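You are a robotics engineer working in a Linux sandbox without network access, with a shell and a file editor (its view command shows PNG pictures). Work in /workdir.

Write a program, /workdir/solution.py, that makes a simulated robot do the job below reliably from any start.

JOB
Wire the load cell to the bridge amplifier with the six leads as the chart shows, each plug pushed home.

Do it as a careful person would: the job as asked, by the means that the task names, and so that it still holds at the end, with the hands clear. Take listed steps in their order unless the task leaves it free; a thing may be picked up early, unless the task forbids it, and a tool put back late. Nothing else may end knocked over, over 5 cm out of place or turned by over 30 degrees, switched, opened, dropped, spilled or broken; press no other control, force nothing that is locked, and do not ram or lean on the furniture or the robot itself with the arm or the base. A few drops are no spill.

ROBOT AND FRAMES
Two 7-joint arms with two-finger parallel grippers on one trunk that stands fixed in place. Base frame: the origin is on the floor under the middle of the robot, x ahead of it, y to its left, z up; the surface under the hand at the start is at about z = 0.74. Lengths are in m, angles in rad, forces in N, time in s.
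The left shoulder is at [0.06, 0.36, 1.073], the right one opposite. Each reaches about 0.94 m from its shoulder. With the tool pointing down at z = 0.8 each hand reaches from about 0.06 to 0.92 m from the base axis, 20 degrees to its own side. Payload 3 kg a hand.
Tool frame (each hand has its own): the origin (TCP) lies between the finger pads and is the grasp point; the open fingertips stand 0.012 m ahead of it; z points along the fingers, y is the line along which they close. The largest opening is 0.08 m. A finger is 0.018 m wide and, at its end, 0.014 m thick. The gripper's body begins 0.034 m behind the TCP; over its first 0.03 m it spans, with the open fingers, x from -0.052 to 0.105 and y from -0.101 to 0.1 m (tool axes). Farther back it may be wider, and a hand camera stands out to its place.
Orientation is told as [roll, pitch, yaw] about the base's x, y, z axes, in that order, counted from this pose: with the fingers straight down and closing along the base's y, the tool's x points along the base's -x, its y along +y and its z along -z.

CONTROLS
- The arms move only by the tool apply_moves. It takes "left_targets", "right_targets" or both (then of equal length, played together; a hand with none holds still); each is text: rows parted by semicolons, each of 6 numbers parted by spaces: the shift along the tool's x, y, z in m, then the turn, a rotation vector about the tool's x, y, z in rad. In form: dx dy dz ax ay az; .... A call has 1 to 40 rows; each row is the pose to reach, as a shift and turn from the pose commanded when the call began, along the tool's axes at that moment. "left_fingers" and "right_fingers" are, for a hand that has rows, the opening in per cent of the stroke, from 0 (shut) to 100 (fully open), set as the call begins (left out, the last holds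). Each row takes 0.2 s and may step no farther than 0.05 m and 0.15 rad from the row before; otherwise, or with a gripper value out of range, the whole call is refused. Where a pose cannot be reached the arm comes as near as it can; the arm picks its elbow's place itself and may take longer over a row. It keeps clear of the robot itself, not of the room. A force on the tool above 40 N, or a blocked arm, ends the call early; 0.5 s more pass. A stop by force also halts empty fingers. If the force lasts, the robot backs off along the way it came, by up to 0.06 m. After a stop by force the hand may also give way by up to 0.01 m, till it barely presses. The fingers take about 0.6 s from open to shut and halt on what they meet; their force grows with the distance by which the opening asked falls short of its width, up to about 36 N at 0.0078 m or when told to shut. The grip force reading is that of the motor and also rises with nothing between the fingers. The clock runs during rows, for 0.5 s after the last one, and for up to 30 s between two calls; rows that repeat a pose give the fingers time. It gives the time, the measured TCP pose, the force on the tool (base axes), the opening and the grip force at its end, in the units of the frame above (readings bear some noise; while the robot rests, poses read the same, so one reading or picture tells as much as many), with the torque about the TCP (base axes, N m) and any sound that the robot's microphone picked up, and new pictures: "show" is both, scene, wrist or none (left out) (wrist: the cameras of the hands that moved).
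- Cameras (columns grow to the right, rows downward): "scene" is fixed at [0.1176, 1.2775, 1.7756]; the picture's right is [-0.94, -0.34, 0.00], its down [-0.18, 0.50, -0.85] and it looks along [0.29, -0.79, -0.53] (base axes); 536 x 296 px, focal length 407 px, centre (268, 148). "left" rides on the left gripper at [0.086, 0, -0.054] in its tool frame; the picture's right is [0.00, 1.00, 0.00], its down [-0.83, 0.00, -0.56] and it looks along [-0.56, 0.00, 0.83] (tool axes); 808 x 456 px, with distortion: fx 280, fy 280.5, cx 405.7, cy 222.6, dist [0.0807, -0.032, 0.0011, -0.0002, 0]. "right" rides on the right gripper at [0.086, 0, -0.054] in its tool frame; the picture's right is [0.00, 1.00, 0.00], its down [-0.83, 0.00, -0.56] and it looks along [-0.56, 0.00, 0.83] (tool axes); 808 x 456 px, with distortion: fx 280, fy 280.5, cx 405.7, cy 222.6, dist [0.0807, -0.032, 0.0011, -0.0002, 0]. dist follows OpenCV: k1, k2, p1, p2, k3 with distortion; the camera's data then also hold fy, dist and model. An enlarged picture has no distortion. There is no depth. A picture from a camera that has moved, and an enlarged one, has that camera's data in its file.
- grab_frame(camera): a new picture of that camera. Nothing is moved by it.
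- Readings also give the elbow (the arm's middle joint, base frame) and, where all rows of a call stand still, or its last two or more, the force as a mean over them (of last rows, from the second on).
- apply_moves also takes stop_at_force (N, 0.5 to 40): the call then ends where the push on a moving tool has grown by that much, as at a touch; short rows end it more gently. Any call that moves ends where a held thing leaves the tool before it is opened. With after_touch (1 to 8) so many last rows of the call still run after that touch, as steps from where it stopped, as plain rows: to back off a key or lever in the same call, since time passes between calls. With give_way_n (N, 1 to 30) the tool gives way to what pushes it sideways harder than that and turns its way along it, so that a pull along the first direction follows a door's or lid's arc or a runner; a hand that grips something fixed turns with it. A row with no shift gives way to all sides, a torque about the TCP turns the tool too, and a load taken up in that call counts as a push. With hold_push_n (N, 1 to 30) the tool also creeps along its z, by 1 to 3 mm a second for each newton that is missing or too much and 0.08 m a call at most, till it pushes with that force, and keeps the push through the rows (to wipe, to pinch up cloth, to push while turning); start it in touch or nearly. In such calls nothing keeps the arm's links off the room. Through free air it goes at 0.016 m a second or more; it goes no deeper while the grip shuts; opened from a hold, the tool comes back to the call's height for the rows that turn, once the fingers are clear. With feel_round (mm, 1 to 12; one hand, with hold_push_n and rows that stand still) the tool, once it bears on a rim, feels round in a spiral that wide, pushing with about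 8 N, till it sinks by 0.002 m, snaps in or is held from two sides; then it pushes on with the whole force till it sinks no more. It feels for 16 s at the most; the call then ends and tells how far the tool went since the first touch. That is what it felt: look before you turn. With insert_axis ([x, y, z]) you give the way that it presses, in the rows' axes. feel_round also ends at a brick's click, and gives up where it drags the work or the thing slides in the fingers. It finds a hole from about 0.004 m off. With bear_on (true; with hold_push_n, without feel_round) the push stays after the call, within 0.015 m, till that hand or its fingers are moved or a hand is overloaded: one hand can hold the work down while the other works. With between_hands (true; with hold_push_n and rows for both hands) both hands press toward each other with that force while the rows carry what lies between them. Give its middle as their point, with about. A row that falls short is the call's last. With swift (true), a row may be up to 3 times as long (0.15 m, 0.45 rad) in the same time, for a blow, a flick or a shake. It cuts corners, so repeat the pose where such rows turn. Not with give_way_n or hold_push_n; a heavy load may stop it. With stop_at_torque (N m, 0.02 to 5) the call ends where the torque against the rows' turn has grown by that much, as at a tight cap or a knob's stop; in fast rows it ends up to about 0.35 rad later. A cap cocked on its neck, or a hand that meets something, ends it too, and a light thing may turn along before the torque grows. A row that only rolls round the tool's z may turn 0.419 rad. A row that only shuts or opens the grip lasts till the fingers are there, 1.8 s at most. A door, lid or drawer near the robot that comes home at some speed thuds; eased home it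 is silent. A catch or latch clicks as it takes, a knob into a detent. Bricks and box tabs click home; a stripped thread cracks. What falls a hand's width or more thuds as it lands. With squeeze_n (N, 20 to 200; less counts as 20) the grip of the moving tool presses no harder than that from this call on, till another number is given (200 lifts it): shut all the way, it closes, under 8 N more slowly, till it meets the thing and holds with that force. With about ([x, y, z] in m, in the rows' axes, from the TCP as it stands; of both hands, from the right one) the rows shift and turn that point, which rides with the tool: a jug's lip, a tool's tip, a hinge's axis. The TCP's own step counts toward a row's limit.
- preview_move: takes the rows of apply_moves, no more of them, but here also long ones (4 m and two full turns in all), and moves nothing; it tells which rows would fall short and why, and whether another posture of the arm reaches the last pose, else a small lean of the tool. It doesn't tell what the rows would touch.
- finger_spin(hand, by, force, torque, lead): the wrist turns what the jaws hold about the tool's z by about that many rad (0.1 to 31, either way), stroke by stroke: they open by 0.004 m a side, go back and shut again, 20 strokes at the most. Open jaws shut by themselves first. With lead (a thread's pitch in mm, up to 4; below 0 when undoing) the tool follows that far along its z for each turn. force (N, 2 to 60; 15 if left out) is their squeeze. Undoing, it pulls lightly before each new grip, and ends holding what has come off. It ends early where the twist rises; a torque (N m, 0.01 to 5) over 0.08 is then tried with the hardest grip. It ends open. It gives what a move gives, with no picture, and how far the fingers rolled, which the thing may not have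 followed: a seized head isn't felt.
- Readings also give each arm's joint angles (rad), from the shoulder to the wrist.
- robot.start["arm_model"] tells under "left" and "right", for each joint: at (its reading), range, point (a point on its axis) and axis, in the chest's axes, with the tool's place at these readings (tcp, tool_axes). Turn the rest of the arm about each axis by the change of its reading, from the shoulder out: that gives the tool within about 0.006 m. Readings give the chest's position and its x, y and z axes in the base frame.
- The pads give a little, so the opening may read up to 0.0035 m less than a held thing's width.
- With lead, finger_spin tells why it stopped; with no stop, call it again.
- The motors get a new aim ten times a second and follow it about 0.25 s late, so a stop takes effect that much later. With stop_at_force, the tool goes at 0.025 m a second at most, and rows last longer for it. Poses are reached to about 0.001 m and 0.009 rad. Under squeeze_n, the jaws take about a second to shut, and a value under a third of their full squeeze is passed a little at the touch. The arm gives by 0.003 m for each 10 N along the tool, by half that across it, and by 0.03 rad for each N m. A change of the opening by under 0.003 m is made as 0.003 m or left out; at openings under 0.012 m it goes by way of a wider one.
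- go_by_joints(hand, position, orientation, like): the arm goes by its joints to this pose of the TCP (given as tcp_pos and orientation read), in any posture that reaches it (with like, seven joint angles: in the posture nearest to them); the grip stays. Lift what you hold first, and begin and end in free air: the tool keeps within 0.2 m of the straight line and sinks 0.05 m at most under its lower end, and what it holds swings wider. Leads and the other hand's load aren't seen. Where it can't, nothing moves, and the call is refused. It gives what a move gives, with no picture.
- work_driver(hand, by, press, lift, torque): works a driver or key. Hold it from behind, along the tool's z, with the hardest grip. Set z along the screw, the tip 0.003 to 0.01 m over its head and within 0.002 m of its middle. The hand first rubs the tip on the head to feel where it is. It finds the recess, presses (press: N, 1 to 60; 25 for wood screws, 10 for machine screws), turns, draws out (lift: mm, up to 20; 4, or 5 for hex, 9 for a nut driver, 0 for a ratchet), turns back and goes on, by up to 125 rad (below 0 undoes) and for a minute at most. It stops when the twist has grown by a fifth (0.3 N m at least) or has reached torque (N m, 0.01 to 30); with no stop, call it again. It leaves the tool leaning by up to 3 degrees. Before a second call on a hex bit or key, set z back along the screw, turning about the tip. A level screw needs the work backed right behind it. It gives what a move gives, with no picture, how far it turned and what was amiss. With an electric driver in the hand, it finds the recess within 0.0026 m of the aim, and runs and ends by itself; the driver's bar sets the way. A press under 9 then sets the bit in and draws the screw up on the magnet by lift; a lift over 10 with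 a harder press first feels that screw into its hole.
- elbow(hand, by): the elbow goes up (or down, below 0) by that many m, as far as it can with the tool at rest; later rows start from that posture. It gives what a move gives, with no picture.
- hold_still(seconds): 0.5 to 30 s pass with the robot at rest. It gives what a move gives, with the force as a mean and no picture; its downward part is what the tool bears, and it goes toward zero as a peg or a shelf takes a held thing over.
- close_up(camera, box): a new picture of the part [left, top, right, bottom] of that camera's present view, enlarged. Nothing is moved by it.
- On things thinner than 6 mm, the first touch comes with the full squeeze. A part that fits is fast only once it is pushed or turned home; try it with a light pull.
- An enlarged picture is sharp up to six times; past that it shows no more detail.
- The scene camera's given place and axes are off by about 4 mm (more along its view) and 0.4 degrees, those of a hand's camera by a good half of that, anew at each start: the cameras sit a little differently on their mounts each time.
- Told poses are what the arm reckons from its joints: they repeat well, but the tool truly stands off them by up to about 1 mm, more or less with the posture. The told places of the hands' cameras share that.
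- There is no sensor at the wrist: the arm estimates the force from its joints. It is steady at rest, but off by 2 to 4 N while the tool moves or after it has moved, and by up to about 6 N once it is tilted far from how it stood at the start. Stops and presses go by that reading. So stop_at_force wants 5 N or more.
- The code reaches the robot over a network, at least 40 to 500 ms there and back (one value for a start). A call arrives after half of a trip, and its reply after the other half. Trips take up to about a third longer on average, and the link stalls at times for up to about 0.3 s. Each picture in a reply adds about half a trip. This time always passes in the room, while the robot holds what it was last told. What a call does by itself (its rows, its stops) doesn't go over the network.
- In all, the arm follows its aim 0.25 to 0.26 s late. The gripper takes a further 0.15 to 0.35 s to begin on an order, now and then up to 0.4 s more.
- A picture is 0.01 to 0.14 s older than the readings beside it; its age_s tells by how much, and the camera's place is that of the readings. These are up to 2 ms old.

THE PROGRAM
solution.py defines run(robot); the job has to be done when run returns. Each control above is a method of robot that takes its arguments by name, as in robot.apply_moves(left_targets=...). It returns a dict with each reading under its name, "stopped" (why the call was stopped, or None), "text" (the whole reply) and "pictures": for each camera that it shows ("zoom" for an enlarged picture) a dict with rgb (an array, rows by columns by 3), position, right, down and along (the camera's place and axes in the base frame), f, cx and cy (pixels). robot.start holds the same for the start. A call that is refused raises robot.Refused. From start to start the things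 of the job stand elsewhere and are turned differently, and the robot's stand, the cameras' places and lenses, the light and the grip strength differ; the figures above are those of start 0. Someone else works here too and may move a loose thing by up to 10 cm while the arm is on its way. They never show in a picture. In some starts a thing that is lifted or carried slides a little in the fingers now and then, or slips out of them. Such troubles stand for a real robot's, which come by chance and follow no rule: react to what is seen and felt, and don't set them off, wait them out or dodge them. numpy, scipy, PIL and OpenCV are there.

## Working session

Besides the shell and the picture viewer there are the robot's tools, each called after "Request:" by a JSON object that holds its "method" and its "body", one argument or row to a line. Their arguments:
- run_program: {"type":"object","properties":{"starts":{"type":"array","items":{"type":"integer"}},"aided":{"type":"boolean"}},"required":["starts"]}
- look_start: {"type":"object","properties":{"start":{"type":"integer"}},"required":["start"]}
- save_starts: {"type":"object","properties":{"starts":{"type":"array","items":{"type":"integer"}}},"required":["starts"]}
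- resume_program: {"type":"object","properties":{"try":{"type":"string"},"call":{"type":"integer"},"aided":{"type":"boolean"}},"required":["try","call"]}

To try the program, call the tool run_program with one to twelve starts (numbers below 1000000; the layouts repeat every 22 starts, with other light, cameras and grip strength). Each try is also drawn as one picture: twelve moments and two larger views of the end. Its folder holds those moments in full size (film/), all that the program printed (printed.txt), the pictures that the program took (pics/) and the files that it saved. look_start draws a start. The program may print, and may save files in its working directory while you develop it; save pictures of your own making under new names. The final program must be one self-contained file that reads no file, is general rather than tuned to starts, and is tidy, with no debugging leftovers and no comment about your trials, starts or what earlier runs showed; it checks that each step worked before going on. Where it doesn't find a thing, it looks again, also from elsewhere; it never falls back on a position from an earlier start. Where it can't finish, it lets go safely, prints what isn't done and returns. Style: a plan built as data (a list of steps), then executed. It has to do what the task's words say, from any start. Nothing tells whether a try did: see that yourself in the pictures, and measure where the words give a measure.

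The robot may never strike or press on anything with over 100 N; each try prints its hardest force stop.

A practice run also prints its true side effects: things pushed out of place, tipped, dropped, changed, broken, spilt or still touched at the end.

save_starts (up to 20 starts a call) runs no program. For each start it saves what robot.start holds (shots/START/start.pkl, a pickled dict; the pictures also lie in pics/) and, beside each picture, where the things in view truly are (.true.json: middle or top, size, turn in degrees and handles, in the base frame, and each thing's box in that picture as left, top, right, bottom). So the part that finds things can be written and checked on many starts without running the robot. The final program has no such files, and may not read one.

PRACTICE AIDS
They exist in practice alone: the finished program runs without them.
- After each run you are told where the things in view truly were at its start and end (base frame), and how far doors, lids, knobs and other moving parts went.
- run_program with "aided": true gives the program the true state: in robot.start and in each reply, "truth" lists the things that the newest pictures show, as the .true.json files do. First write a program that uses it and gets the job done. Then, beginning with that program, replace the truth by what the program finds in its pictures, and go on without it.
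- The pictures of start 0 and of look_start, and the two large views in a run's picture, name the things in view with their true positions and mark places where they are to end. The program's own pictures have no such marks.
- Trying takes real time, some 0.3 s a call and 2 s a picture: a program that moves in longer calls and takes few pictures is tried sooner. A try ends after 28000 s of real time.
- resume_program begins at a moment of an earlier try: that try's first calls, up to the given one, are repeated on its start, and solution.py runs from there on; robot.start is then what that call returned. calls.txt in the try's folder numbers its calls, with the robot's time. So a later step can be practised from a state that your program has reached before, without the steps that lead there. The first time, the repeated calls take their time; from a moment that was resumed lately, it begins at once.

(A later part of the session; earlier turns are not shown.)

```bash
cd /workdir && cat src/70_job.py
```

```text
# ---------------------------------------------------------------- the job

# Places (x, y to the hand's own side, z) and tilts from which the hands' cameras survey the bench.
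LOOKOUTS = [((0.53, 0.22, 1.15), rad(-20)), ((0.45, 0.28, 1.12), rad(-25)), ((0.64, 0.34, 1.08), rad(-10))]
BOX_SIDE = {"cell": 1, "amplifier": -1}


class Job:
    def __init__(self, robot):
        self.hands = Hands(robot)
        self.boxes = {}
        self.bench = None
        self.pinned = {}
        self.seated = set()
        self.begun = set()
        self.tried = []

    def socket(self, colour, name):
        """Index of the socket that the chart gives a lead on this instrument."""
        cell, _, amplifier = CHART[COLOURS.index(colour)]
        return LABELS[name].index(cell if name == "cell" else amplifier)

    def open_ends(self, colour):
        return [name for name in LABELS if (colour, name) not in self.seated]

    # ---- moving

    def route(self, hand, target):
        """Waypoints that bring a hand to a pose over everything on the bench."""
        start = self.hands.pose(hand)
        return [shifted(end, max(TRAVEL - end[2], 0) * UP) for end in (start, target)] + [target]

    def anchor(self, colour, name):
        """Where the cord leaves a plug that is in its socket."""
        return self.boxes[name].sockets()[self.socket(colour, name)] - 0.05 * self.boxes[name].inward

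    def go(self, hand, *waypoints, **options):
        if not self.hands.move(hand, *waypoints, **options):
            raise Setback("a move was stopped: " + self.hands.reply["stopped"])

    def reached(self, hand, target):
        miss = self.hands.pose(hand) - target
        return np.linalg.norm(miss[:3]) < 0.01 and abs(miss[3:]).max() < 0.06

    def travel(self, targets, **options):
        if not self.hands.move_both({hand: self.route(hand, target) for hand, target in targets.items()}, **options):
            raise Setback("a move was stopped: " + self.hands.reply["stopped"])
        for hand, target in targets.items():
            if not self.reached(hand, target):
                raise Setback(f"the {hand} arm fell short")

    def stand(self, place, tilt):
        targets = {hand: camera_pose(np.multiply(place, [1, SIDE[hand], 1]), 0, tilt) for hand in HANDS}
        if any(self.hands.twisted(hand) for hand in HANDS):
            self.park()
        self.travel(targets, opening=STROKE)

    def park(self):
        """Put down what the hands still hold, and take them well clear of the work."""
        hands = self.hands
        for hand in sorted(HANDS, key=hands.holds):
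            if hands.holds(hand):
                here = hands.pose(hand)
                if here[2] > BENCH + 0.045:
                    hands.move(hand, *self.route(hand, pose([min(here[0], 0.6), here[1], TRAVEL], *here[3:])), speed=0.1)
                self.put_down(hand)
            if not self.reached(hand, PARKED[hand]):
                any(hands.move(hand, *self.route(hand, PARKED[hand]), speed=speed) for speed in (0.2, 0.05))
            if hands.twisted(hand) or not self.reached(hand, PARKED[hand]):
                log("untwist", hand, hands.pose(hand))
                hands.untwist(hand, PARKED[hand][:3])

    # ---- looking

    def picture(self, hand, around=None):
        picture = self.hands.picture(hand, around)
        for box in self.boxes.values():
            for low, high in box.blocks():
                picture.hide(box.world(corners(low - 0.001, high + 0.001)))
        for colour, name in self.seated:
            hull = corners([-BODY - SLEEVE, -0.008, -0.008], [0, 0.008, 0.008])
            picture.hide(self.boxes[name].world(hull + [0, SOCKET_OFFSETS[self.socket(colour, name)], SOCKET_HEIGHT]))
        return picture

    def locate(self, picture, name):
        """Find an instrument in a picture: where it was last seen, or else anywhere."""
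        known = self.boxes.get(name)
        box = known and fit_box(known, [picture])
        if not box or np.linalg.norm(box.middle - known.middle) > 0.004:
            rough = find_box(picture, name) or known and fit_box(known, [picture], reach=0.016)
            box = rough and fit_box(rough, [picture]) or box
        if box:
            if known and np.linalg.norm(box.middle - known.middle) > 0.002: log("box", name, box.middle - known.middle, np.degrees(box.yaw - known.yaw))
            self.boxes[name] = box
        return box

    def find_instruments(self):
        """Look at both panels; gives the picture of each."""
        found = set()
        for place in ((0.52, 0.17, 0.93), (0.48, 0.22, 0.95), (0.56, 0.15, 0.92)):
            self.stand(place, rad(25))
            pictures = [self.hands.picture(hand) for hand in HANDS]
            found |= {name for name, picture in zip(LABELS, pictures) if self.locate(picture, name)}
            if len(found) == len(LABELS):
                return dict(zip(LABELS, pictures))
        raise Setback("the instruments were not found")

    def plans(self, lookout):
        self.stand(*lookout)
        return [Plan(self.picture(hand), (0.62, 0.0), (0.36, 0.72), 0.0015) for hand in HANDS]

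    def map_bench(self):
        """See where the bench is bare, and which leads run under an instrument."""
        survey = Survey([plan for lookout in LOOKOUTS[::-1] for plan in self.plans(lookout)])
        self.bench = survey.seen
        planner = Planner(self.hands, self.boxes, survey, self.bench, self.tried)
        for colour in COLOURS:
            plugs = survey.plugs(colour)[:2]
            if len(plugs) == len(self.open_ends(colour)) == 2 and (name := planner.pinning(plugs)):
                self.pinned[colour] = name

    def find_lead(self, colour):
        """Survey the bench, from more and more places, till the lead's loose plugs are seen."""
        plans, wanted = [], len(self.open_ends(colour))
        for lookout in LOOKOUTS:
            plans += self.plans(lookout)
            survey = Survey(plans)
            plugs = [plug for plug in survey.plugs(colour) if plug.score > 0.33][:wanted]
            if len(plugs) == wanted and plugs[-1].score > 0.47:
                break
        if not plugs:
            raise Setback(f"no loose {colour} plug is in sight")
        return Planner(self.hands, self.boxes, survey, self.bench, self.tried), plugs

    # ---- taking hold and letting go

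    def aim(self, grip):
        """The grip's pose, corrected by a close look from over it."""
        middle = grip.pose[:3] * [1, 1, 0] + BENCH * UP
        plan = Plan(self.picture(grip.hand, middle + corners([-0.06, -0.06, 0], [0.06, 0.06, 0])), middle, 0.06, 0.0005)
        if grip.tail:
            points, _ = Survey([plan]).cord(grip.plug.colour)
            aside = heading(grip.pose[3] + np.pi / 2)
            near = points[(abs((points - middle) @ heading(grip.pose[3])) < 0.007) & (abs((points - middle) @ aside) < 0.012)]
            if len(near):
                return shifted(grip.pose, np.median((near - middle) @ aside) * aside)
        else:
            for plug in plan.plugs(grip.plug.colour):
                if np.linalg.norm(plug.centre - grip.plug.centre) < 0.012 and abs(wrap(plug.yaw - grip.plug.yaw)) < rad(20):
                    return self.hands.unwound(grip.hand, plug_pose(plug, grip.backward, grip.pose[4], grip.skew))
        raise Setback(f"the {grip.plug.colour} lead is not where it was seen")

    def take(self, grip):
        hands, hand = self.hands, grip.hand
        self.tried.append(grip)
        self.travel({**PARKED, hand: shifted(grip.pose, 0.125 * UP + 0.015 * heading(grip.pose[3]))}, opening=grip.opening)
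        target = self.aim(grip)
        hands.move(hand, shifted(target, 0.09 * UP), shifted(target, 0.012 * UP), speed=0.1)
        hands.move(hand, target, speed=0.015, stop_at_force=6)
        hands.move(hand, opening=0)
        least, most = (0.001, 0.0055) if grip.tail else (0.009, 0.0125)
        if not least < hands.opening(hand) < most:
            hands.move(hand, opening=grip.opening)
            raise Setback(f"the fingers did not close on the {grip.plug.colour} lead alone")

    def let_go(self, hand, away=0):
        self.hands.move(hand, opening=0.02)
        self.hands.move(hand, shifted(self.hands.pose(hand), 0.04 * UP + away), speed=0.08)

    def put_down(self, hand):
        here = self.hands.pose(hand)
        self.hands.move(hand, shifted(here, (lowest(here[4]) + 0.002 - here[2]) * UP), speed=0.012, stop_at_force=6)
        self.let_go(hand)

    def lift(self, grip, *waypoints):
        """Raise a lead gently; if it catches on something, put it back."""
        start = self.hands.pose(grip.hand)
        if not self.hands.move(grip.hand, *waypoints, stop_at_force=10):
            if self.hands.holds(grip.hand):
                self.go(grip.hand, shifted(start, min(self.hands.pose(grip.hand)[2] - start[2], 0.14) * UP), shifted(start, 0.012 * UP), speed=0.1)
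                self.put_down(grip.hand)
            raise Setback(f"the {grip.plug.colour} lead did not come up freely")

    def lay_down(self, planner, grip):
        """Bring the plug of the held lead to a bare place and let go."""
        hand, colour = grip.hand, grip.plug.colour
        ends = self.open_ends(colour)
        anchor = next((self.anchor(colour, name) for name in LABELS if name not in ends), None)
        over, down = planner.laying_down(grip, BOX_SIDE[ends[0]], anchor)
        start, height = self.hands.pose(hand), max(over[2], TRAVEL)
        self.lift(grip, *(shifted(end, (height - end[2]) * UP) for end in (start, over)))
        self.go(hand, over, shifted(down, 0.012 * UP), speed=0.1)
        self.put_down(hand)

    def lay_out(self, planner, grip, name, curl):
        """Hoist a lead by the plug that is meant for this instrument, and lay its other plug ready."""
        over, lowered = planner.laying_out(grip, curl, self.anchor(grip.plug.colour, name))
        start = self.hands.pose(grip.hand)
        self.lift(grip, shifted(start, 0.14 * UP), shifted((2 * start + over) / 3, 0.2 * UP), over)
        self.go(grip.hand, lowered, speed=0.1)

    # ---- leads that an instrument stands on

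    def draw_out(self, planner, plugs, box):
        """Lean the instrument with the right hand while the left one draws the lead out from under it."""
        hands, colour = self.hands, plugs[0].colour
        near, far = (pick(plugs, key=lambda plug: box.local(plug.centre)[0]) for pick in (min, max))
        grips = [grip for plug in plugs for grip in planner.any_grips(plug) if grip.hand == "left"]
        if not grips:
            raise Setback(f"no hand can get at the {colour} lead")
        grip = min(grips, key=lambda grip: grip.cost - 2 * grip.backward + 0.5 * (grip.plug is far))
        start, end = planner.drawing_out(grip, near if grip.plug is far else far, box)
        bend = box.local((near.at(-0.19) + far.at(-0.19)) / 2)
        ways = [tipping_poses(box, way) for way in ((1, -1) if bend[0] < 0.06 else (-1, 1)) if (box.name, way) in TIPPING_HOLDS]
        log("draw out", plugs, grip, end, bend, [min(hands.slack("right", target) for target in way) for way in ways])
        self.take(grip)
        self.go("left", start, speed=0.05)
        for clear, *leaning in ways:
            if min(hands.slack("right", target) for target in (clear, *leaning)) < 0.003:
                continue
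            self.travel({"right": shifted(clear, 0.05 * UP)}, opening=0)
            drawn = (hands.move("right", clear, speed=0.02, stop_at_force=8)
                     and hands.move("right", *leaning, speed=0.01, stop_at_force=30)
                     and hands.move("left", end, stop_at_force=10))
            log("drawn", drawn, hands.pose("left") - end, hands.force("left"), hands.force("right"))
            hands.move("right", leaning[0], clear, speed=0.01)
            self.travel({"right": PARKED["right"]})
            if drawn:
                del self.pinned[colour]
                break
        self.put_down("left")

    def free(self, colour):
        if colour in self.pinned:
            self.draw_out(*self.find_lead(colour), self.boxes[self.pinned[colour]])
            self.find_instruments()
            self.map_bench()
        if colour in self.pinned:
            raise Setback(f"the {colour} lead still runs under the {self.pinned[colour]}")

    # ---- plugging in

    def hover(self, colour, name):
        box = self.boxes[name]
        return shifted(socket_pose(box, self.socket(colour, name)), 0.04 * UP - (PIN + 0.025) * box.inward)

    def look_at(self, hand, name):
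        if not self.locate(self.hands.picture(hand), name):
            raise Setback(f"the {name} is not where it was seen")
        return self.boxes[name]

    def approach(self, hand, colour, name):
        """Carry a plug to over its socket, and see that the instrument still stands there."""
        for _ in range(3):
            hover = self.hover(colour, name)
            self.travel({hand: shifted(hover, (TRAVEL - hover[2]) * UP)}, speed=0.15)
            self.look_at(hand, name)
            if np.linalg.norm((self.hover(colour, name) - hover)[:3]) < 0.01:
                return
        raise Setback(f"the {name} does not stay in one place")

    def lie(self, hand):
        """See how the plug lies in the fingers, with the other hand's camera beside it."""
        hands, here = self.hands, self.hands.pose(hand)
        watcher, side = OTHER[hand], -SIDE[hand]
        for behind in (0.125, 0.15):
            place = here[:3] - behind * heading(here[3]) + 0.32 * heading(here[3] + side * np.pi / 2)
            place = [place[0], max(place[1], RIGHTMOST), TRAVEL + 0.02]
            self.travel({watcher: camera_pose(place, here[3] - side * rad(65), rad(38))}, opening=STROKE)
            lie, score = held_plug(hands.picture(watcher, here[:3] + corners([-0.035, 0, -0.035], [0.05, 0, 0.02])), here)
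            log("lie", np.r_[lie[:3] * 1000, np.degrees(lie[3])].round(1), score)
            if score > 0.58:
                return lie
        raise Setback("the plug does not show in the fingers")

    def insert(self, hand, colour, name):
        index = self.socket(colour, name)
        self.approach(hand, colour, name)
        for lift in (0.0, 0.0012, -0.0012):
            self.go(hand, self.hover(colour, name), speed=0.06)
            lie, box = self.lie(hand), self.look_at(hand, name)
            if not rad(17) < TILT - lie[3] < rad(45):
                raise Setback(f"the {colour} plug lies askew in the fingers")
            plugging, home = Plugging(self.hands, hand, box, index), shifted(socket_pose(box, index, lie), lift * UP)
            self.begun.add((colour, name))
            if plugging.enter(home):
                return self.finish(plugging, colour)
            plugging.withdraw(home)
        raise Setback(f"the {colour} plug did not go into its socket")

    def finish(self, plugging, colour):
        """See that a plug that stands in its socket goes home, and let go of it."""
        end = colour, plugging.box.name
        self.seated.discard(end)
        try:
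            if not plugging.snapped and not plugging.take_anew():
                self.begun.discard(end)
        finally:
            if plugging.snapped:
                self.seated.add(end)
            self.let_go(plugging.hand, -0.015 * plugging.box.inward)
        if end in self.begun - self.seated:
            raise Setback(f"the {colour} plug did not go home")

    def connect(self, colour):
        """Plug in both ends of a lead."""
        for _ in range(6):
            ends = self.open_ends(colour)
            if not ends:
                return
            planner, plugs = self.find_lead(colour)
            options = []
            for plug, other in zip(plugs, plugs[::-1]):
                curl = planner.curl(plug, other) if other is not plug else 0
                for grip in planner.plug_grips(plug):
                    for name in ends:
                        home = socket_pose(self.boxes[name], self.socket(colour, name))
                        strain = planner.strain(grip.hand, home)
                        if grip.cost < 2 and strain < 1 and (grip.hand == "right" or home[1] > RIGHTMOST + 0.29):
                            options.append((grip.cost + strain + 1.5 * (curl == BOX_SIDE[name]), grip, name, curl or -BOX_SIDE[name]))
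            log(colour, plugs)
            if options:
                _, grip, name, curl = min(options, key=lambda option: option[0])
                log("direct", name, grip, "twisted" * (curl == BOX_SIDE[name]))
                self.take(grip)
                try:
                    if len(ends) == 2:
                        self.lay_out(planner, grip, name, curl)
                    self.insert(grip.hand, colour, name)
                except Setback as trouble:
                    log("trouble", trouble)
                    if self.hands.holds(grip.hand):
                        self.lay_down(planner, grip)
                    raise
            else:
                ways = [grip for plug in plugs for grip in planner.any_grips(plug)]
                if not ways:
                    raise Setback(f"no hand can get at the {colour} lead")
                grip = min(ways, key=lambda way: way.cost)
                log("relocate", grip)
                self.take(grip)
                self.lay_down(planner, grip)
        raise Setback(f"the {colour} lead did not come to lie handy")

    # ---- checking

    def press_home(self, colour, name):
        """Take hold of a plug that stands in its socket, and push it."""
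        hands, box, index = self.hands, self.boxes[name], self.socket(colour, name)
        hand = max(HANDS, key=lambda hand: hands.slack(hand, socket_pose(box, index)))
        self.travel({**PARKED, hand: self.hover(colour, name)}, opening=0.02, speed=0.1)
        self.finish(Plugging(hands, hand, self.look_at(hand, name), index), colour)

    def inspect(self):
        """Strike off the plugs that have left their sockets, and press those that were not heard to stay home."""
        pictures = self.find_instruments()
        self.begun -= {(colour, name) for colour, name in self.begun if vacant(pictures[name], self.boxes[name], self.socket(colour, name))}
        self.seated &= self.begun
        log("inspect", len(self.begun), len(self.seated), self.hands.heard.count("snap"), self.hands.heard.count("pop"))
        for end in sorted(self.begun - self.seated) + sorted(self.seated):
            if end not in self.seated or self.hands.heard.count("snap") - self.hands.heard.count("pop") < len(self.seated):
                self.press_home(*end)

    def attempt(self, step, *arguments):
        """Carry out a step of the plan; after a setback, clear the hands, look round and begin the step anew."""
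        for again in (False, True, True, True):
            try:
                if again:
                    self.park()
                    self.inspect()
                return step(*arguments)
            except (Setback, self.hands.robot.Refused) as trouble:
                print(trouble)


def run(robot):
    job = Job(robot)
    wiring = [(job.connect, colour) for colour in ("green", "white", "blue", "black", "red", "yellow")]
    plan = [(job.find_instruments,), (job.map_bench,), *((job.free, colour) for colour in COLOURS),
            *wiring, (job.inspect,), *wiring, (job.inspect,), (job.park,)]
    for step in plan:
        job.attempt(*step)
    missing = [f"{colour} lead to the {name}" for colour in COLOURS for name in job.open_ends(colour)]
    print("Not done: " + ", ".join(missing) if missing else "All twelve plugs are home.")
```

```bash
cd /workdir && cat runs/047_start2/log.txt | cut -c1-260; cat sheet.py dev.py
```

```text
[15 14s] green [<green 0.619,0.048 100d s0.73>, <green 0.665,0.054 99d s0.69>]
[15 14s] direct cell <right 0.621,0.039 80d/30 cost 0.70 tail 0.00 > 
[20 25s] landing <green 0.584,0.000 -75d s0.06>
[27 57s] lie [ 1.5 -0.  -0.4 -0. ] 0.7809
[46 94s]   push 11.5:-0 10.0:3 8.5:8 6.6:3 5.6:5 4.2:6 3.5:10 2.8:6 2.1:10 1.6:8 1.1:10 0.6:6 -0.1:9 -0.8:6 -2.1:7 SNAP [ 6.7 -0.9  1.8] -0.0
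[51 102s] green [<green 0.603,0.014 -45d s0.69>]
[51 102s] direct amplifier <right 0.597,0.020 -45d/30 cost 0.25 tail 0.00 > 
[61 120s] lie [-0.8 -0.   0.2  0.7] 0.7148
[81 159s]   push 11.1:1 9.8:4 8.6:5 6.4:2 5.2:6 4.1:10 3.6:5 2.5:10 1.8:6 0.8:10 -0.1:6 -0.9:10 -1.9:7 -2.7:7 -3.3:12 -3.8:8 SNAP [ 8.   0.7 -1.4] -0.0005
[86 166s] white [<white 0.618,-0.243 91d s0.86>, <white 0.665,-0.240 90d s0.83>]
[86 166s] direct amplifier <right 0.665,-0.249 90d/30 cost 0.00 tail 0.00 > 
[91 176s] landing <white 0.524,0.048 75d s0.04>
[98 215s] lie [ 1.3  0.  -0.2  1.2] 0.6664
[117 252s]   push 10.9:1 9.6:4 7.6:4 6.0:5 4.8:8 4.3:5 3.4:9 2.9:9 2.2:10 2.0:5 1.5:10 0.8:8 -0.1:7 -1.3:10 -1.7:7 SNAP [ 7.2 -1.4 -2.9] -0.0004
[122 259s] white [<white 0.535,0.025 89d s0.79>]
[122 259s] direct cell <right 0.534,0.017 89d/30 cost 0.00 tail 0.00 > 
[132 280s] lie [ 1.2 -0.  -0.1  0.2] 0.6853
[143 298s]   push 10.7:-0 9.0:0 6.8:-2 4.9:3 3.7:3 1.4:2 -0.5:3 SNAP [ 2.9 -1.2  2. ] -0.0002
[146 304s] untwist left [0.5196 0.4699 1.0997 0.     0.004  0.002 ]
[151 314s] blue [<blue 0.543,-0.150 83d s0.71>, <blue 0.587,-0.158 83d s0.69>]
[151 314s] direct amplifier <right 0.586,-0.167 83d/30 cost 0.00 tail 0.00 > 
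[156 325s] landing <blue 0.548,-0.204 75d s0.05>
[163 358s] lie [ 0.8 -0.   1.  -0. ] 0.6719
[186 404s]   push 11.0:2 9.4:4 8.2:7 5.9:5 4.7:5 3.8:10 3.3:8 2.9:9 2.6:9 2.4:7 1.8:10 1.3:9 0.9:8 0.3:9 -0.2:11 -0.4:4 -0.8:10 -1.2:8 -1.7:7 SNAP [7.3 1.1 0.2] -0.0003
[191 410s] blue [<blue 0.536,-0.167 85d s0.72>]
[191 410s] direct cell <right 0.535,-0.176 85d/30 cost 0.00 tail 0.00 > 
[201 431s] lie [ 0.5 -0.   0.1 -0. ] 0.755
[213 453s]   push 11.8:2 9.6:3 6.9:1 4.6:-1 3.7:5 2.3:5 0.7:6 -1.3:5 SNAP [ 5.3 -0.7  0.7] -0.0004
[217 465s] untwist right [ 0.5204 -0.47    1.1002  0.002  -0.005   0.002 ]
[227 476s] black [<black 0.476,0.061 83d s0.76>, <black 0.592,0.026 57d s0.54>]
[227 476s] direct cell <right 0.475,0.052 83d/30 cost 0.00 tail 0.00 > 
[232 486s] landing <black 0.476,0.000 -75d s0.06>
[239 519s] lie [ 1.3 -0.  -0.8  0.7] 0.7551
[258 557s]   push 11.1:0 9.7:3 8.1:6 6.1:7 4.8:4 3.7:6 2.7:11 2.2:6 1.8:8 1.3:9 0.7:6 -0.5:12 -1.0:6 -1.7:8 -2.6:6 SNAP [6.2 0.8 1.4] -0.0
[262 567s] untwist right [ 0.5193 -0.4696  1.1012  0.     -0.002  -0.002 ]
[266 575s] black [<black 0.452,-0.043 -97d s0.66>]
[266 575s] direct amplifier <left 0.453,-0.035 -97d/30 cost 0.00 tail 0.00 > 
[276 596s] lie [ 1.  -0.   1.3 -0. ] 0.7022
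[292 625s]   push 11.4:1 10.6:3 9.0:6 6.1:1 5.2:9 4.5:5 3.7:8 2.7:7 1.8:9 0.7:8 0.1:2 -1.1:8 SNAP [7.8 0.6 0.2] -0.0006
[295 633s] untwist left [ 0.5219  0.4717  1.0983 -0.      0.001  -0.007 ]
[300 644s] red [<red 0.638,0.330 97d s0.69>, <red 0.684,0.334 97d s0.67>]
[300 644s] relocate <left 0.638,0.330 -83d/0 cost 1.00 tail 0.00 back>
[305 654s] landing <red 0.428,0.108 75d s0.05>
[313 683s] red [<red 0.407,0.109 87d s0.77>, <red 0.681,0.334 58d s0.72>]
[313 683s] direct amplifier <right 0.406,0.100 87d/30 cost 0.00 tail 0.00 > twisted
[318 694s] landing <red 0.464,-0.096 -75d s0.06>
[325 731s] lie [-0.2  0.   0.4 -0. ] 0.7125
[344 766s]    ! stopped in row 7 (right hand): the force on the tool passed its limit at 47 N (the readings are from after the stop); the commanded pose is now the measured one ['heard: snap']
[344 766s] trouble a move was stopped: stopped in row 7 (right hand): the force on the tool passed its limit at 47 N (the readings are from after the stop); the commanded pose is now the measured one
[344 766s] landing <red 0.428,-0.012 75d s0.06>
[345 767s]    ! stopped in row 1 (right hand): the force on the tool changed by as much as was asked; the commanded pose now lies on the row's line, as far along as the tool got []
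[347 770s]    ! stopped in row 4 (right hand): the force on the tool changed by as much as was asked; the commanded pose now lies on the row's line, as far along as the tool got []
[349 773s] PRINT the red lead did not come up freely
[351 780s] untwist right [ 0.5181 -0.4692  1.0998 -0.005  -0.002  -0.002 ]
[355 787s] inspect 9 8 9 0
[375 831s]   push 3.6:-1 3.6:6 2.8:10 2.3:5 1.1:5 -0.0:8 -0.9:11 -1.1:3 -1.8:10 -2.4:7 -3.1:8 -3.9:7 -5.0:6 -6.3:10 NO [10.4 -2.3  1. ] -0.0007
[377 834s] PRINT the red plug did not go home
[381 842s] box amplifier [ 0.0011 -0.0331 -0.0001] -2.1506
[381 842s] inspect 8 7 9 0
[410 907s]    ! stopped in row 7 (right hand): the force on the tool passed its limit at 48 N (the readings are from after the stop); the commanded pose is now the measured one []
[412 909s] PRINT a move was stopped: stopped in row 7 (right hand): the force on the tool passed its limit at 48 N (the readings are from after the stop); the commanded pose is now the measured one
[413 913s] untwist right [ 0.5204 -0.47    1.1     0.002   0.003   0.003 ]
[417 919s] inspect 8 7 9 0
[446 984s]   push 4.4:-0 4.1:3 3.8:10 3.6:10 3.5:4 3.1:12 3.0:8 2.7:11 2.6:8 2.4:8 2.2:8 2.0:8 1.5:13 1.2:8 0.8:7 0.5:12 0.3:6 -0.4:11 -0.6:9 -0.8:8 -0.9:10 -1.1:9 NO [9.1 0.5 1.7] -0.0002
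[448 987s] PRINT the red plug did not go home
[448 987s] real 2270.9379 cpu 21.1345
from dev import *
# usage: sheet.py run [first last] : plan views of the surveys of a try
run=sys.argv[1];lo,hi=(int(sys.argv[2]),int(sys.argv[3])) if len(sys.argv)>2 else (0,9999)
res=float(sys.argv[4]) if len(sys.argv)>4 else 0.0024
fs=[f for f in sorted(glob.glob(f'runs/{run}/p*plans_*.pk')) if lo<=int(f.split('/')[-1][1:5])<=hi]
X,Y=np.meshgrid(np.arange(0.90,0.32,-res),np.arange(0.52,-0.52,-res),indexing='ij');G=np.stack([X,Y,X*0+0.745],-1)
ims=[]
for a,b in zip(fs,fs[1:]):
    if not (a.endswith('l.pk') and b.endswith('r.pk')): continue
    m=np.where((Y>0)[...,None],Q(a).sample(G),Q(b).sample(G)).astype('u1').copy()
    cv2.putText(m,b.split('/')[-1][1:5],(5,20),0,0.6,(255,0,255),2);ims.append(m)
show(ims[:20],min(len(ims),int(1750/ims[0].shape[1])))
import glob,pickle,json,time,sys
exec(compile(''.join(open(f).read() for f in sorted(glob.glob('/workdir/src/*.py'))),'/workdir/build.py','exec'))
open('/workdir/build.py','w').write(''.join(open(f).read() for f in sorted(glob.glob('/workdir/src/*.py'))))
np.set_printoptions(precision=4,suppress=True,linewidth=200)
def L(f): return pickle.load(open(f,'rb'))
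def P(f,cal=False):
    d=L(f)
    if 'error' in d: return Picture(d,d['error'],d['tool'])
    return Picture(d,mount_error(d,0.08),tool_pose(d)[1]) if cal else Picture(d)
def show(ims,cols,name='a'):
    ims=[np.clip(i,0,255).astype('u1') for i in ims]
    while len(ims)%cols: ims.append(ims[0]*0)
    cv2.imwrite(f'/workdir/view/{name}.png',np.vstack([np.hstack(ims[i:i+cols]) for i in range(0,len(ims),cols)])[:,:,::-1])
def Q(f):
    d=L(f);p=Picture.__new__(Picture);p.__dict__.update(d);p.rgb=cv2.imdecode(d['rgb'],1).astype('f4');p.hidden=cv2.imdecode(d['hidden'],0)
    p.boxes={k:Box(**v) for k,v in d['boxes'].items()};p.file=f;return p
def log(*a): print(*a)
Plug.__repr__=lambda p:f"<{p.colour} {p.centre[0]:.3f},{p.centre[1]:.3f} {np.degrees(p.yaw):.0f}d s{p.score:.2f}>"
class FakeRobot:
    def __init__(s,i): s.start=L(f'/workdir/shots/{i}/start.pkl')
def planner_of(run,lo=0,hi=12,start=None):
    fs=[f for f in sorted(glob.glob(f'/workdir/runs/{run}/p*plans_*.pk')) if lo<=int(f.split('/')[-1][1:5])<=hi]
    ps=[Q(f) for f in fs]
    for p in ps:
        for box in p.boxes.values():
            for low, high in box.blocks(): p.hide(box.world(corners(low - 0.001, high + 0.001)))
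    sv=Survey([Plan(p,(0.62,0.0),(0.36,0.72),0.0015) for p in ps])
    i=int(run.split('start')[1].split('_')[0]) if start is None else start
    return Planner(Hands(FakeRobot(i if i<40 else i%22)),ps[-1].boxes,sv,sv.seen,[]),ps
```

```bash
cd /workdir && cat jt.py bt.py tgap.py t_case.py; nproc; free -g; df -h . | tail -1
```

```text
import sys,re
# usage: jt.py run hand first last
run,hand,a,b=sys.argv[1],sys.argv[2],int(sys.argv[3]),int(sys.argv[4])
for l in open(f'/workdir/runs/{run}/joints.txt'):
    n=int(l.split()[0])
    if a<=n<=b:
        le,ri=l.split(' right ');t=le.split(' left ')[1] if hand[0]=='l' else ri
        if len(hand)==1: t=re.sub(r' e\[.*?\] q\[.*?\]','',t)
        print(n,t.strip().replace(', ',' '))
from dev import *
import re,ast
def rows(run):
    R={}
    for l in open(f'/workdir/runs/{run}/joints.txt'):
        n=int(l.split()[0]);le,ri=l.split(' right ');r={}
        for h,t in (('left',le.split(' left ')[1]),('right',ri)):
            v=[np.array(ast.literal_eval(x)) for x in re.findall(r'\[.*?\]',t)]
            tilt,roll,yaw=Rotation.from_euler('xyz',v[1]).as_euler('yxz')
            r[h]=dict(pose=pose(v[0],yaw,-tilt,roll),q=v[3],f=v[4],w=float(t.split(' w')[-1]))
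        R[n]=r
    return R
def boxes_at(run,n):
    f=[g for g in sorted(glob.glob(f'/workdir/runs/{run}/p*.pk')) if int(g.split('/')[-1][1:5])>n][:1] or sorted(glob.glob(f'/workdir/runs/{run}/p*.pk'))[-1:]
    return {k:Box(**v) for k,v in L(f[0])['boxes'].items()}
if __name__=='__main__':
    run,hand,a,b=sys.argv[1],{'l':'left','r':'right'}[sys.argv[2]],int(sys.argv[3]),int(sys.argv[4])
    R=rows(run);B=boxes_at(sys.argv[5] if len(sys.argv)>5 else run,a)
    p=R[[n for n in R if n<=b][-1]][hand]['pose']
    box=min(B.values(),key=lambda x:np.linalg.norm(x.middle-p[:3]));i=np.linalg.norm(box.sockets()-p[:3],axis=1).argmin();A=np.array([box.inward,box.leftward,UP]);H=socket_pose(box,i)
    for n in range(a,b+1):
        if n in R:
            r=R[n][hand];d=r['pose']-H
            print(n,(A@d[:3]*1000).round(1),np.degrees(d[3:]).round(1),'F',(A@r['f']).round(1),r['w'])
from dev import *
def tbox(t,name):
    for x in t:
        if ('load cell' in x['name'] if name=='cell' else 'amplifier' in x['name']) and 'size' in x: return x
for f in sys.argv[1:]:
    for g in sorted(glob.glob(f)):
        d=L(g);t=d['truth'] or []
        o=[]
        for x in t:
            if x['name'].endswith('plug') and x['centre'][2]>0.77:
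                for k,v in d['boxes'].items():
                    b=Box(**v);l=b.local(np.array(x['centre']))
                    i=abs(SOCKET_OFFSETS-l[1]).argmin()
                    if abs(l[0])<0.04 and abs(SOCKET_OFFSETS[i]-l[1])<0.01:
                        o.append(f"{x['name'][:-5]}>{k[0]}{i} x{l[0]*1000:.1f} y{(l[1]-SOCKET_OFFSETS[i])*1000:.1f} z{(l[2]-0.04)*1000:.1f} t{x.get('tilt')}")
        print(g.split('/')[-2][4:],g.split('/')[-1][1:12],' | '.join(o))
def which(robot,cases):
    """dev: pick the case whose recorded pose matches the resumed state"""
    import re,ast
    now=robot.start if 'left_tcp_pos' in robot.start else robot.hold_still(seconds=0.5)
    robot.start=now
    best=None
    for c in cases:
        l=[l for l in open(f'/workdir/runs/{c[0]}/joints.txt') if int(l.split()[0])<=c[1]][-1]
        v=[np.array(ast.literal_eval(x)) for x in re.findall(r'\[.*?\]',l)]
        e=np.linalg.norm(v[0]-now['left_tcp_pos'])+np.linalg.norm(v[5]-now['right_tcp_pos'])+abs(float(l.split(' w')[-1])-now['right_grip_width'])
        if best is None or e<best[0]: best=(e,c)
    return best[1]
def truth_of(job,hand,box,index):
    o=job.hands.robot.grab_frame(camera=hand)
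    t=[x for x in o.get('truth') or [] if x['name'].endswith('plug')]
    if not t: return ''
    x=min(t,key=lambda x:np.linalg.norm(np.array(x['centre'])-box.sockets()[index]))
    l=box.local(np.array(x['centre']))
    return f"T x{l[0]*1000:.1f} y{(l[1]-SOCKET_OFFSETS[index])*1000:.1f} z{(l[2]-0.04)*1000:.1f} t{x.get('tilt')}"
2
               total        used        free      shared  buff/cache   available
Mem:               3           0           3           0           0           3
Swap:              0           0           0
/dev/vda        252G  7.6G   74G  10% /
```

```bash
cd /workdir && python bt.py 047_start2 r 322 349; python jt.py 047_start2 right 340 345; python bt.py 047_start2 r 384 412
```

```text
323 [-37.6   0.5  40.4] [-0.2 -0.   0.1] F [ 0.4 -2.4 -2.9] 0.0106
324 [-37.7   0.3  40.2] [-0.2 -0.1  0.1] F [ 0.3 -2.3 -1.9] 0.0106
327 [-20.1   0.1  -0.4] [ 0.1  0.3 -0.1] F [-1.6 -0.5 -2. ] 0.0106
328 [-16.   -0.6  -0.1] [ 0.1 -0.2  0. ] F [-1.2 -1.7 -2.7] 0.0106
329 [-16.2   0.1  -1.3] [-0.4 -0.2  0. ] F [-0.4 -0.9 -2.8] 0.0106
330 [-10.9   0.4  -0.3] [-0.2  0.1 -0.1] F [-3.4 -2.6 -1.2] 0.0106
331 [-9.9  0.4 -0.2] [-0.2  0.  -0.2] F [-5.8 -2.2 -0.9] 0.0106
332 [-8.8  0.4 -0.6] [-0.1 -0.1 -0.1] F [-6.5 -2.2 -1.5] 0.0106
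333 [-6.3 -0.1 -1.1] [-0.3 -0.1 -0.1] F [-4.1  0.1 -5. ] 0.0106
334 [-4.9  0.2 -1. ] [-0.   0.  -0.2] F [-4.6  0.7 -3.9] 0.0106
335 [-3.6  0.1 -0.9] [-0.2  0.  -0.1] F [-7.6 -0.3 -3.3] 0.0106
336 [-2.8  0.1 -0.4] [-0.2 -0.2 -0.4] F [-11.6  -3.4  -5.4] 0.0106
337 [-2.4  0.1 -0.1] [-0.3 -0.1 -0.1] F [-4.9 -1.  -2.6] 0.0106
338 [-1.9  0.  -0.1] [ 0.  -0.1 -0.3] F [-11.1  -0.7  -4.1] 0.0106
339 [-1.2  0.1  0.5] [-0.3 -0.2 -0.2] F [-9.1 -0.5 -3.9] 0.0106
340 [-0.7  0.   0.6] [-0.2 -0.2 -0.1] F [-5.8 -2.5 -3.2] 0.0106
341 [ 0.1  0.  -0.1] [-0.1  0.1 -0.5] F [-12.6  -0.5  -1.8] 0.0106
342 [ 0.6 -0.1 -0.1] [ 0.1  0.1 -0.2] F [-4.7  1.3 -3.6] 0.0106
343 [ 1.2  0.3 -0.1] [-0.2  0.  -0.2] F [-10.    1.   -1.4] 0.0105
344 [1.8 1.4 0.9] [-0.5  0.  -4.7] F [-2.  -0.8 -2.4] 0.0106
345 [1.4 1.1 1.3] [-0.5 -0.1 -4.6] F [-3.7 -0.5 -4.1] 0.0105
346 [3.6 0.8 8.4] [ 0.1 -0.2 -4.7] F [  0.3   0.8 -13.1] 0.0105
347 [1.3 1.1 3.1] [-0.  -0.2 -4.6] F [ -6.4  -0.1 -11.1] 0.0104
348 [1.4 1.2 3.4] [-0.   0.  -4.6] F [-1.2  1.1 -2.6] 0.0204
349 [ 2.8  0.7 45.6] [-0.  -0.1 -4.6] F [-0.2  0.4 -2.3] 0.0204
340 [0.7291 -0.0245 0.7905] [-0.003 -0.52 -0.012] e[0.2239 -0.0839 1.135] q[-1.915 -1.203 2.302 1.566 1.1 0.379 -0.021] f[-5.8 -2.4 -3.2] w0.0106
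341 [0.7299 -0.0245 0.7898] [-0.01 -0.525 -0.007] e[0.2239 -0.084 1.1332] q[-1.915 -1.21 2.3 1.562 1.094 0.377 -0.017] f[-12.6 -0.4 -1.8] w0.0106
342 [0.7304 -0.0247 0.7898] [-0.004 -0.525 -0.007] e[0.227 -0.0871 1.1369] q[-1.929 -1.194 2.321 1.566 1.079 0.361 -0.019] f[-4.7 1.4 -3.6] w0.0106
343 [0.731 -0.0243 0.7898] [-0.005 -0.524 -0.011] e[0.2239 -0.084 1.1321] q[-1.915 -1.215 2.295 1.557 1.107 0.382 -0.021] f[-10.0 1.1 -1.4] w0.0105
344 [0.7316 -0.0232 0.7908] [-0.094 -0.522 0.028] e[0.2162 -0.0769 1.12] q[-1.873 -1.265 2.229 1.543 1.03 0.436 0.07] f[-2.0 -0.8 -2.4] w0.0106
345 [0.7312 -0.0235 0.7912] [-0.092 -0.52 0.026] e[0.216 -0.0769 1.1208] q[-1.873 -1.262 2.229 1.545 1.03 0.438 0.068] f[-3.7 -0.5 -4.1] w0.0105
384 [-37.8   0.2  40. ] [-0.5  0.2  0.2] F [-0.9 -0.8 -2.2] 0.0174
385 [-3.7 -0.  -1.2] [ 0.1  5.8 -0.3] F [-0.1  1.4 -1.4] 0.0174
386 [-3.8 -0.2 -1.3] [0.2 5.9 0.2] F [ 0.   1.7 -1.7] 0.0174
387 [-3.8 -0.1 -1.3] [0.2 5.9 0.2] F [ 0.   1.7 -1.8] 0.0174
388 [-3.8 -0.2 -1.3] [0.1 5.9 0.2] F [-0.1  1.5 -1.7] 0.0106
389 [-3.6  0.1 -0.7] [ 0.   5.8 -0.1] F [-7.9 -2.  -3.7] 0.0105
390 [-2.9  0.3 -0.1] [ 0.   5.8 -0.3] F [-6.   0.4 -3.7] 0.0105
391 [-2.2 -0.2  0.2] [ 0.3  5.9 -0.1] F [-7.3 -0.  -3.6] 0.0106
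392 [-1.7 -0.  -0.1] [ 0.1  5.7 -0.2] F [-13.7   0.8  -1.5] 0.0106
393 [-1.5  0.2  0.3] [-0.1  5.7 -0.1] F [-6.6  2.4 -3.5] 0.0106
394 [-1.2  0.2  0.2] [ 0.   5.7 -0.3] F [-10.9  -0.8  -2.9] 0.0106
395 [-1.   0.   0.5] [ 0.2  5.7 -0.2] F [-7.   1.2 -0.9] 0.0106
396 [-0.6  0.   0.5] [ 0.2  5.9 -0.2] F [-9.6  2.7 -1.4] 0.0106
397 [-0.3  0.   0.5] [ 0.1  5.9 -0.2] F [-9.9 -0.6 -1. ] 0.0106
398 [ 0.2 -0.1  0.7] [ 0.3  5.9 -0.1] F [-5.5  0.6 -0.6] 0.0106
399 [ 0.5 -0.1  0.8] [ 0.3  5.7 -0.2] F [-11.7   1.1  -1.1] 0.0106
400 [ 0.3 -0.   0.7] [ 0.1  5.8 -0.3] F [-8.9  1.3 -0.4] 0.0106
401 [ 0.6 -0.1  0.5] [0.1 6.1 0. ] F [-10.7   2.1  -0.6] 0.0106
402 [ 1.1 -0.1  0.6] [ 0.2  6.1 -0.1] F [-6.   3.8 -0.9] 0.0106
403 [1.8 0.1 1. ] [0.1 5.8 0.2] F [-10.9   0.7   0.5] 0.0105
404 [ 2.2 -0.   0.7] [ 0.   5.9 -0.2] F [-6.2  1.   0.3] 0.0105
405 [ 2.8 -0.   0.5] [0.  5.8 0. ] F [-12.3   1.8   1.8] 0.0105
406 [ 3.1 -0.   0.5] [0.1 6.1 0. ] F [-8.1  3.7  1.4] 0.0105
407 [3.4 0.1 0.5] [-0.   6.  -0.1] F [-10.1   2.    0.3] 0.0105
408 [ 3.7 -0.1  0.7] [0.3 5.9 0. ] F [-7.3  0.7  1.5] 0.0105
409 [ 4.2 -0.1  0.8] [0.  5.9 0. ] F [-9.6  3.1  3.8] 0.0105
410 [4.4 0.8 0.6] [ 0.1  6.1 -4.4] F [-1.8  0.3 -3. ] 0.0108
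411 [4.7 1.8 0.9] [ 0.1  6.2 -4.2] F [-1.9  1.2 -1. ] 0.0198
412 [-10.9   0.8  40.6] [ 0.   6.2 -4.3] F [ 0.2  0.2 -2.2] 0.0198
```

```bash
cd /workdir && grep -h "push" runs/047_start*/log.txt | grep -v SNAP | cut -c1-260; echo; for s in 0 3 5 7 9 11 13 19 20; do echo == $s; grep -v "push\|lie \|landing\|untwist" runs/047_start$s/log.txt | grep "!\|PRINT\|box\|inspect\|real" | cut -c1-200; done
```

```text
[543 1149s]   push 10.9:2 9.5:4 7.5:6 5.2:4 4.1:6 CRAMPED
[241 526s]   push 11.2:1 9.4:2 8.2:2 5.9:3 4.2:1 2.6:5 1.7:6 0.3:10 -0.7:6 -1.3:9 -2.6:7 -3.9:9 -4.7:4 -5.7:8 NO [ 8.3 -0.9 -0.2] -0.0001
[274 592s]   push 11.5:0 9.5:4 8.3:4 6.1:4 4.3:4 3.0:6 1.6:6 0.5:8 -0.4:5 -1.9:10 -3.3:5 -4.1:8 -5.2:6 NO [5.8 0.8 4.1] -0.0002
[311 676s]   push 4.9:-0 4.5:7 3.5:8 2.3:8 1.3:9 0.7:7 0.2:9 -0.1:7 -1.1:10 -1.6:7 -2.2:7 -2.7:9 -3.8:8 -4.6:8 -5.4:8 NO [ 8.1 -0.8 -2. ] -0.0001
[291 637s]   push 11.4:1 9.0:2 7.2:1 5.4:2 3.7:5 1.8:4 0.5:7 -0.1:10 -0.6:8 -1.0:10 -1.2:9 -1.5:7 -2.2:12 -3.3:4 -3.8:7 -4.4:10 -4.9:7 -5.7:10 NO [10.1  2.8  1.8] -0.0004
[323 698s]   push 10.8:1 9.5:4 6.5:-1 5.4:2 3.8:5 1.8:3 0.8:6 -0.2:10 -0.7:8 -1.1:8 -1.8:5 -3.3:11 -4.6:3 -5.3:5 NO [5.5 0.9 7.8] 0.0004
[375 831s]   push 3.6:-1 3.6:6 2.8:10 2.3:5 1.1:5 -0.0:8 -0.9:11 -1.1:3 -1.8:10 -2.4:7 -3.1:8 -3.9:7 -5.0:6 -6.3:10 NO [10.4 -2.3  1. ] -0.0007
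[446 984s]   push 4.4:-0 4.1:3 3.8:10 3.6:10 3.5:4 3.1:12 3.0:8 2.7:11 2.6:8 2.4:8 2.2:8 2.0:8 1.5:13 1.2:8 0.8:7 0.5:12 0.3:6 -0.4:11 -0.6:9 -0.8:8 -0.9:10 -1.1:9 NO [9.1 0.5 1.7] -0.0002
[187 399s]   push 10.9:0 9.7:5 7.3:3 5.3:5 4.0:6 2.7:5 1.4:9 0.0:8 CRAMPED
[301 621s]   push 13.1:7 NO [ 7.4 -0.1 -2. ] -0.001
[311 632s]   push 12.1:7 11.6:11 NO [10.8  0.4 -2.3] -0.0012
[333 670s]   push 10.6:-0 9.3:-0 7.2:-1 5.8:1 4.0:4 1.7:2 -0.1:4 -1.4:7 -2.2:7 -3.2:13 -3.6:4 -4.8:6 -6.5:5 NO [ 5.1 -3.2  3.4] -0.0001

== 0
[33 68s] box cell [0.0076 0.0084 0.0001] -4.1917
[250 530s]    ! stopped in row 4 (right hand): the force on the tool changed by as much as was asked; the commanded pose now lies on the row's line, as far along as the tool got []
[254 536s] PRINT the black lead did not come up freely
[258 544s] inspect 6 6 6 0
[273 572s]    ! stopped in row 4 (right hand): the force on the tool changed by as much as was asked; the commanded pose now lies on the row's line, as far along as the tool got []
[277 578s] PRINT the black lead did not come up freely
[281 586s] inspect 6 6 6 0
[295 615s]    ! stopped in row 7 (right hand): the held thing left the tool; the commanded pose is now the measured one []
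[295 615s] PRINT the black lead did not come up freely
[300 626s] inspect 6 6 6 0
[563 1188s] inspect 12 12 12 0
[566 1190s] inspect 12 12 12 0
[568 1196s] PRINT All twelve plugs are home.
[568 1196s] real 2577.8026 cpu 37.0471
== 3
[79 162s] PRINT the green lead is not where it was seen
[83 170s] inspect 0 0 0 0
[201 444s]    ! stopped in row 3 (right hand): the force on the tool changed by as much as was asked; the commanded pose now lies on the row's line, as far along as the tool got []
[205 449s] PRINT the white lead did not come up freely
[211 460s] inspect 3 3 3 0
[231 500s] PRINT the plug does not show in the fingers
[237 516s] inspect 3 3 3 0
[247 532s] box cell [0.0016 0.0011 0.0007] 0.0975
[257 562s] PRINT the plug does not show in the fingers
[257 562s] real 1125.5294 cpu 20.9363
== 5
[24 38s]    ! stopped in row 6 (right hand): the force on the tool passed its limit at 40 N (the readings are from after the stop); the commanded pose is now the measured one []
[41 64s] PRINT the red lead still runs under the cell
[46 74s] inspect 0 0 0 0
[65 139s]    ! None ['heard: thud']
[108 233s] box amplifier [-0.0003  0.0004 -0.002 ] 0.0184
[427 945s] PRINT no loose red plug is in sight
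[432 954s] inspect 8 8 8 0
[441 964s] PRINT no loose red plug is in sight
[446 973s] inspect 8 8 8 0
[455 983s] PRINT no loose red plug is in sight
[455 983s] real 1958.0568 cpu 34.8928
== 7
[465 1066s] inspect 12 12 12 0
[468 1069s] inspect 12 12 12 0
[470 1076s] PRINT All twelve plugs are home.
[470 1076s] real 2281.1165 cpu 29.7893
== 9
[297 616s] box cell [-0.0023 -0.0015  0.0007] -0.9177
[349 715s] PRINT the black plug did not go into its socket
[354 725s] box cell [ 0.0031  0.0015 -0.0008] 1.3948
[354 725s] box amplifier [ 0.0119  0.0073 -0.0001] -6.5728
[354 725s] inspect 7 7 7 0
[363 739s] PRINT the fingers did not close on the black lead alone
[367 748s] inspect 7 7 7 0
[376 761s] PRINT the fingers did not close on the black lead alone
[380 770s] inspect 7 7 7 0
[389 783s] PRINT the fingers did not close on the black lead alone
[389 783s] real 1721.1048 cpu 24.14
== 11
[33 75s] box cell [-0.0008 -0.0001 -0.0019] 0.0474
[83 184s] box cell [ 0.0022 -0.      0.0016] 0.1822
[203 466s] box cell [-0.0015  0.0011 -0.0011] -0.0429
[235 548s] box cell [0.0028 0.0002 0.0003] 0.2829
[307 726s] box cell [-0.0013  0.0009 -0.0016] -0.1012
[311 732s] box cell [-0.0021  0.0012  0.0008] 0.9756
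[365 865s] box cell [ 0.0021 -0.0011 -0.0001] -1.0821
[414 962s] inspect 12 12 12 0
[420 976s] inspect 12 12 12 0
[422 983s] PRINT All twelve plugs are home.
[422 983s] real 2061.8863 cpu 26.1943
== 13
[54 122s] box cell [-0.001   0.0008 -0.0019] -0.3136
[283 613s]    ! stopped in row 7 (right hand): the held thing left the tool; the commanded pose is now the measured one []
[283 613s] PRINT a move was stopped: stopped in row 7 (right hand): the held thing left the tool; the commanded pose is now the measured one
[290 628s] inspect 6 5 5 0
[313 679s] PRINT the blue plug did not go home
[317 686s] inspect 6 5 5 0
[543 1206s] inspect 12 12 12 0
[550 1224s] inspect 12 12 12 0
[552 1231s] PRINT All twelve plugs are home.
[552 1231s] real 2687.2288 cpu 28.3643
== 19
[266 588s] box cell [-0.0016 -0.0003  0.0014] -0.9289
[328 709s]    ! stopped in row 7 (right hand): the held thing left the tool; the commanded pose is now the measured one []
[328 709s] PRINT a move was stopped: stopped in row 7 (right hand): the held thing left the tool; the commanded pose is now the measured one
[334 723s] box cell [ 0.0037 -0.      0.0006] 1.0873
[334 723s] inspect 7 6 6 0
[336 729s] box cell [-0.0016  0.0005 -0.0012] -0.367
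[394 865s] box cell [-0.0014  0.0013  0.0006] 0.3846
[505 1102s] inspect 12 12 12 0
[512 1118s] inspect 12 12 12 0
[514 1125s] PRINT All twelve plugs are home.
[514 1125s] real 2489.6972 cpu 28.6425
== 20
[478 1163s] inspect 12 12 12 0
[485 1180s] inspect 12 12 12 0
[487 1187s] PRINT All twelve plugs are home.
[487 1187s] real 2409.9312 cpu 28.5102
```

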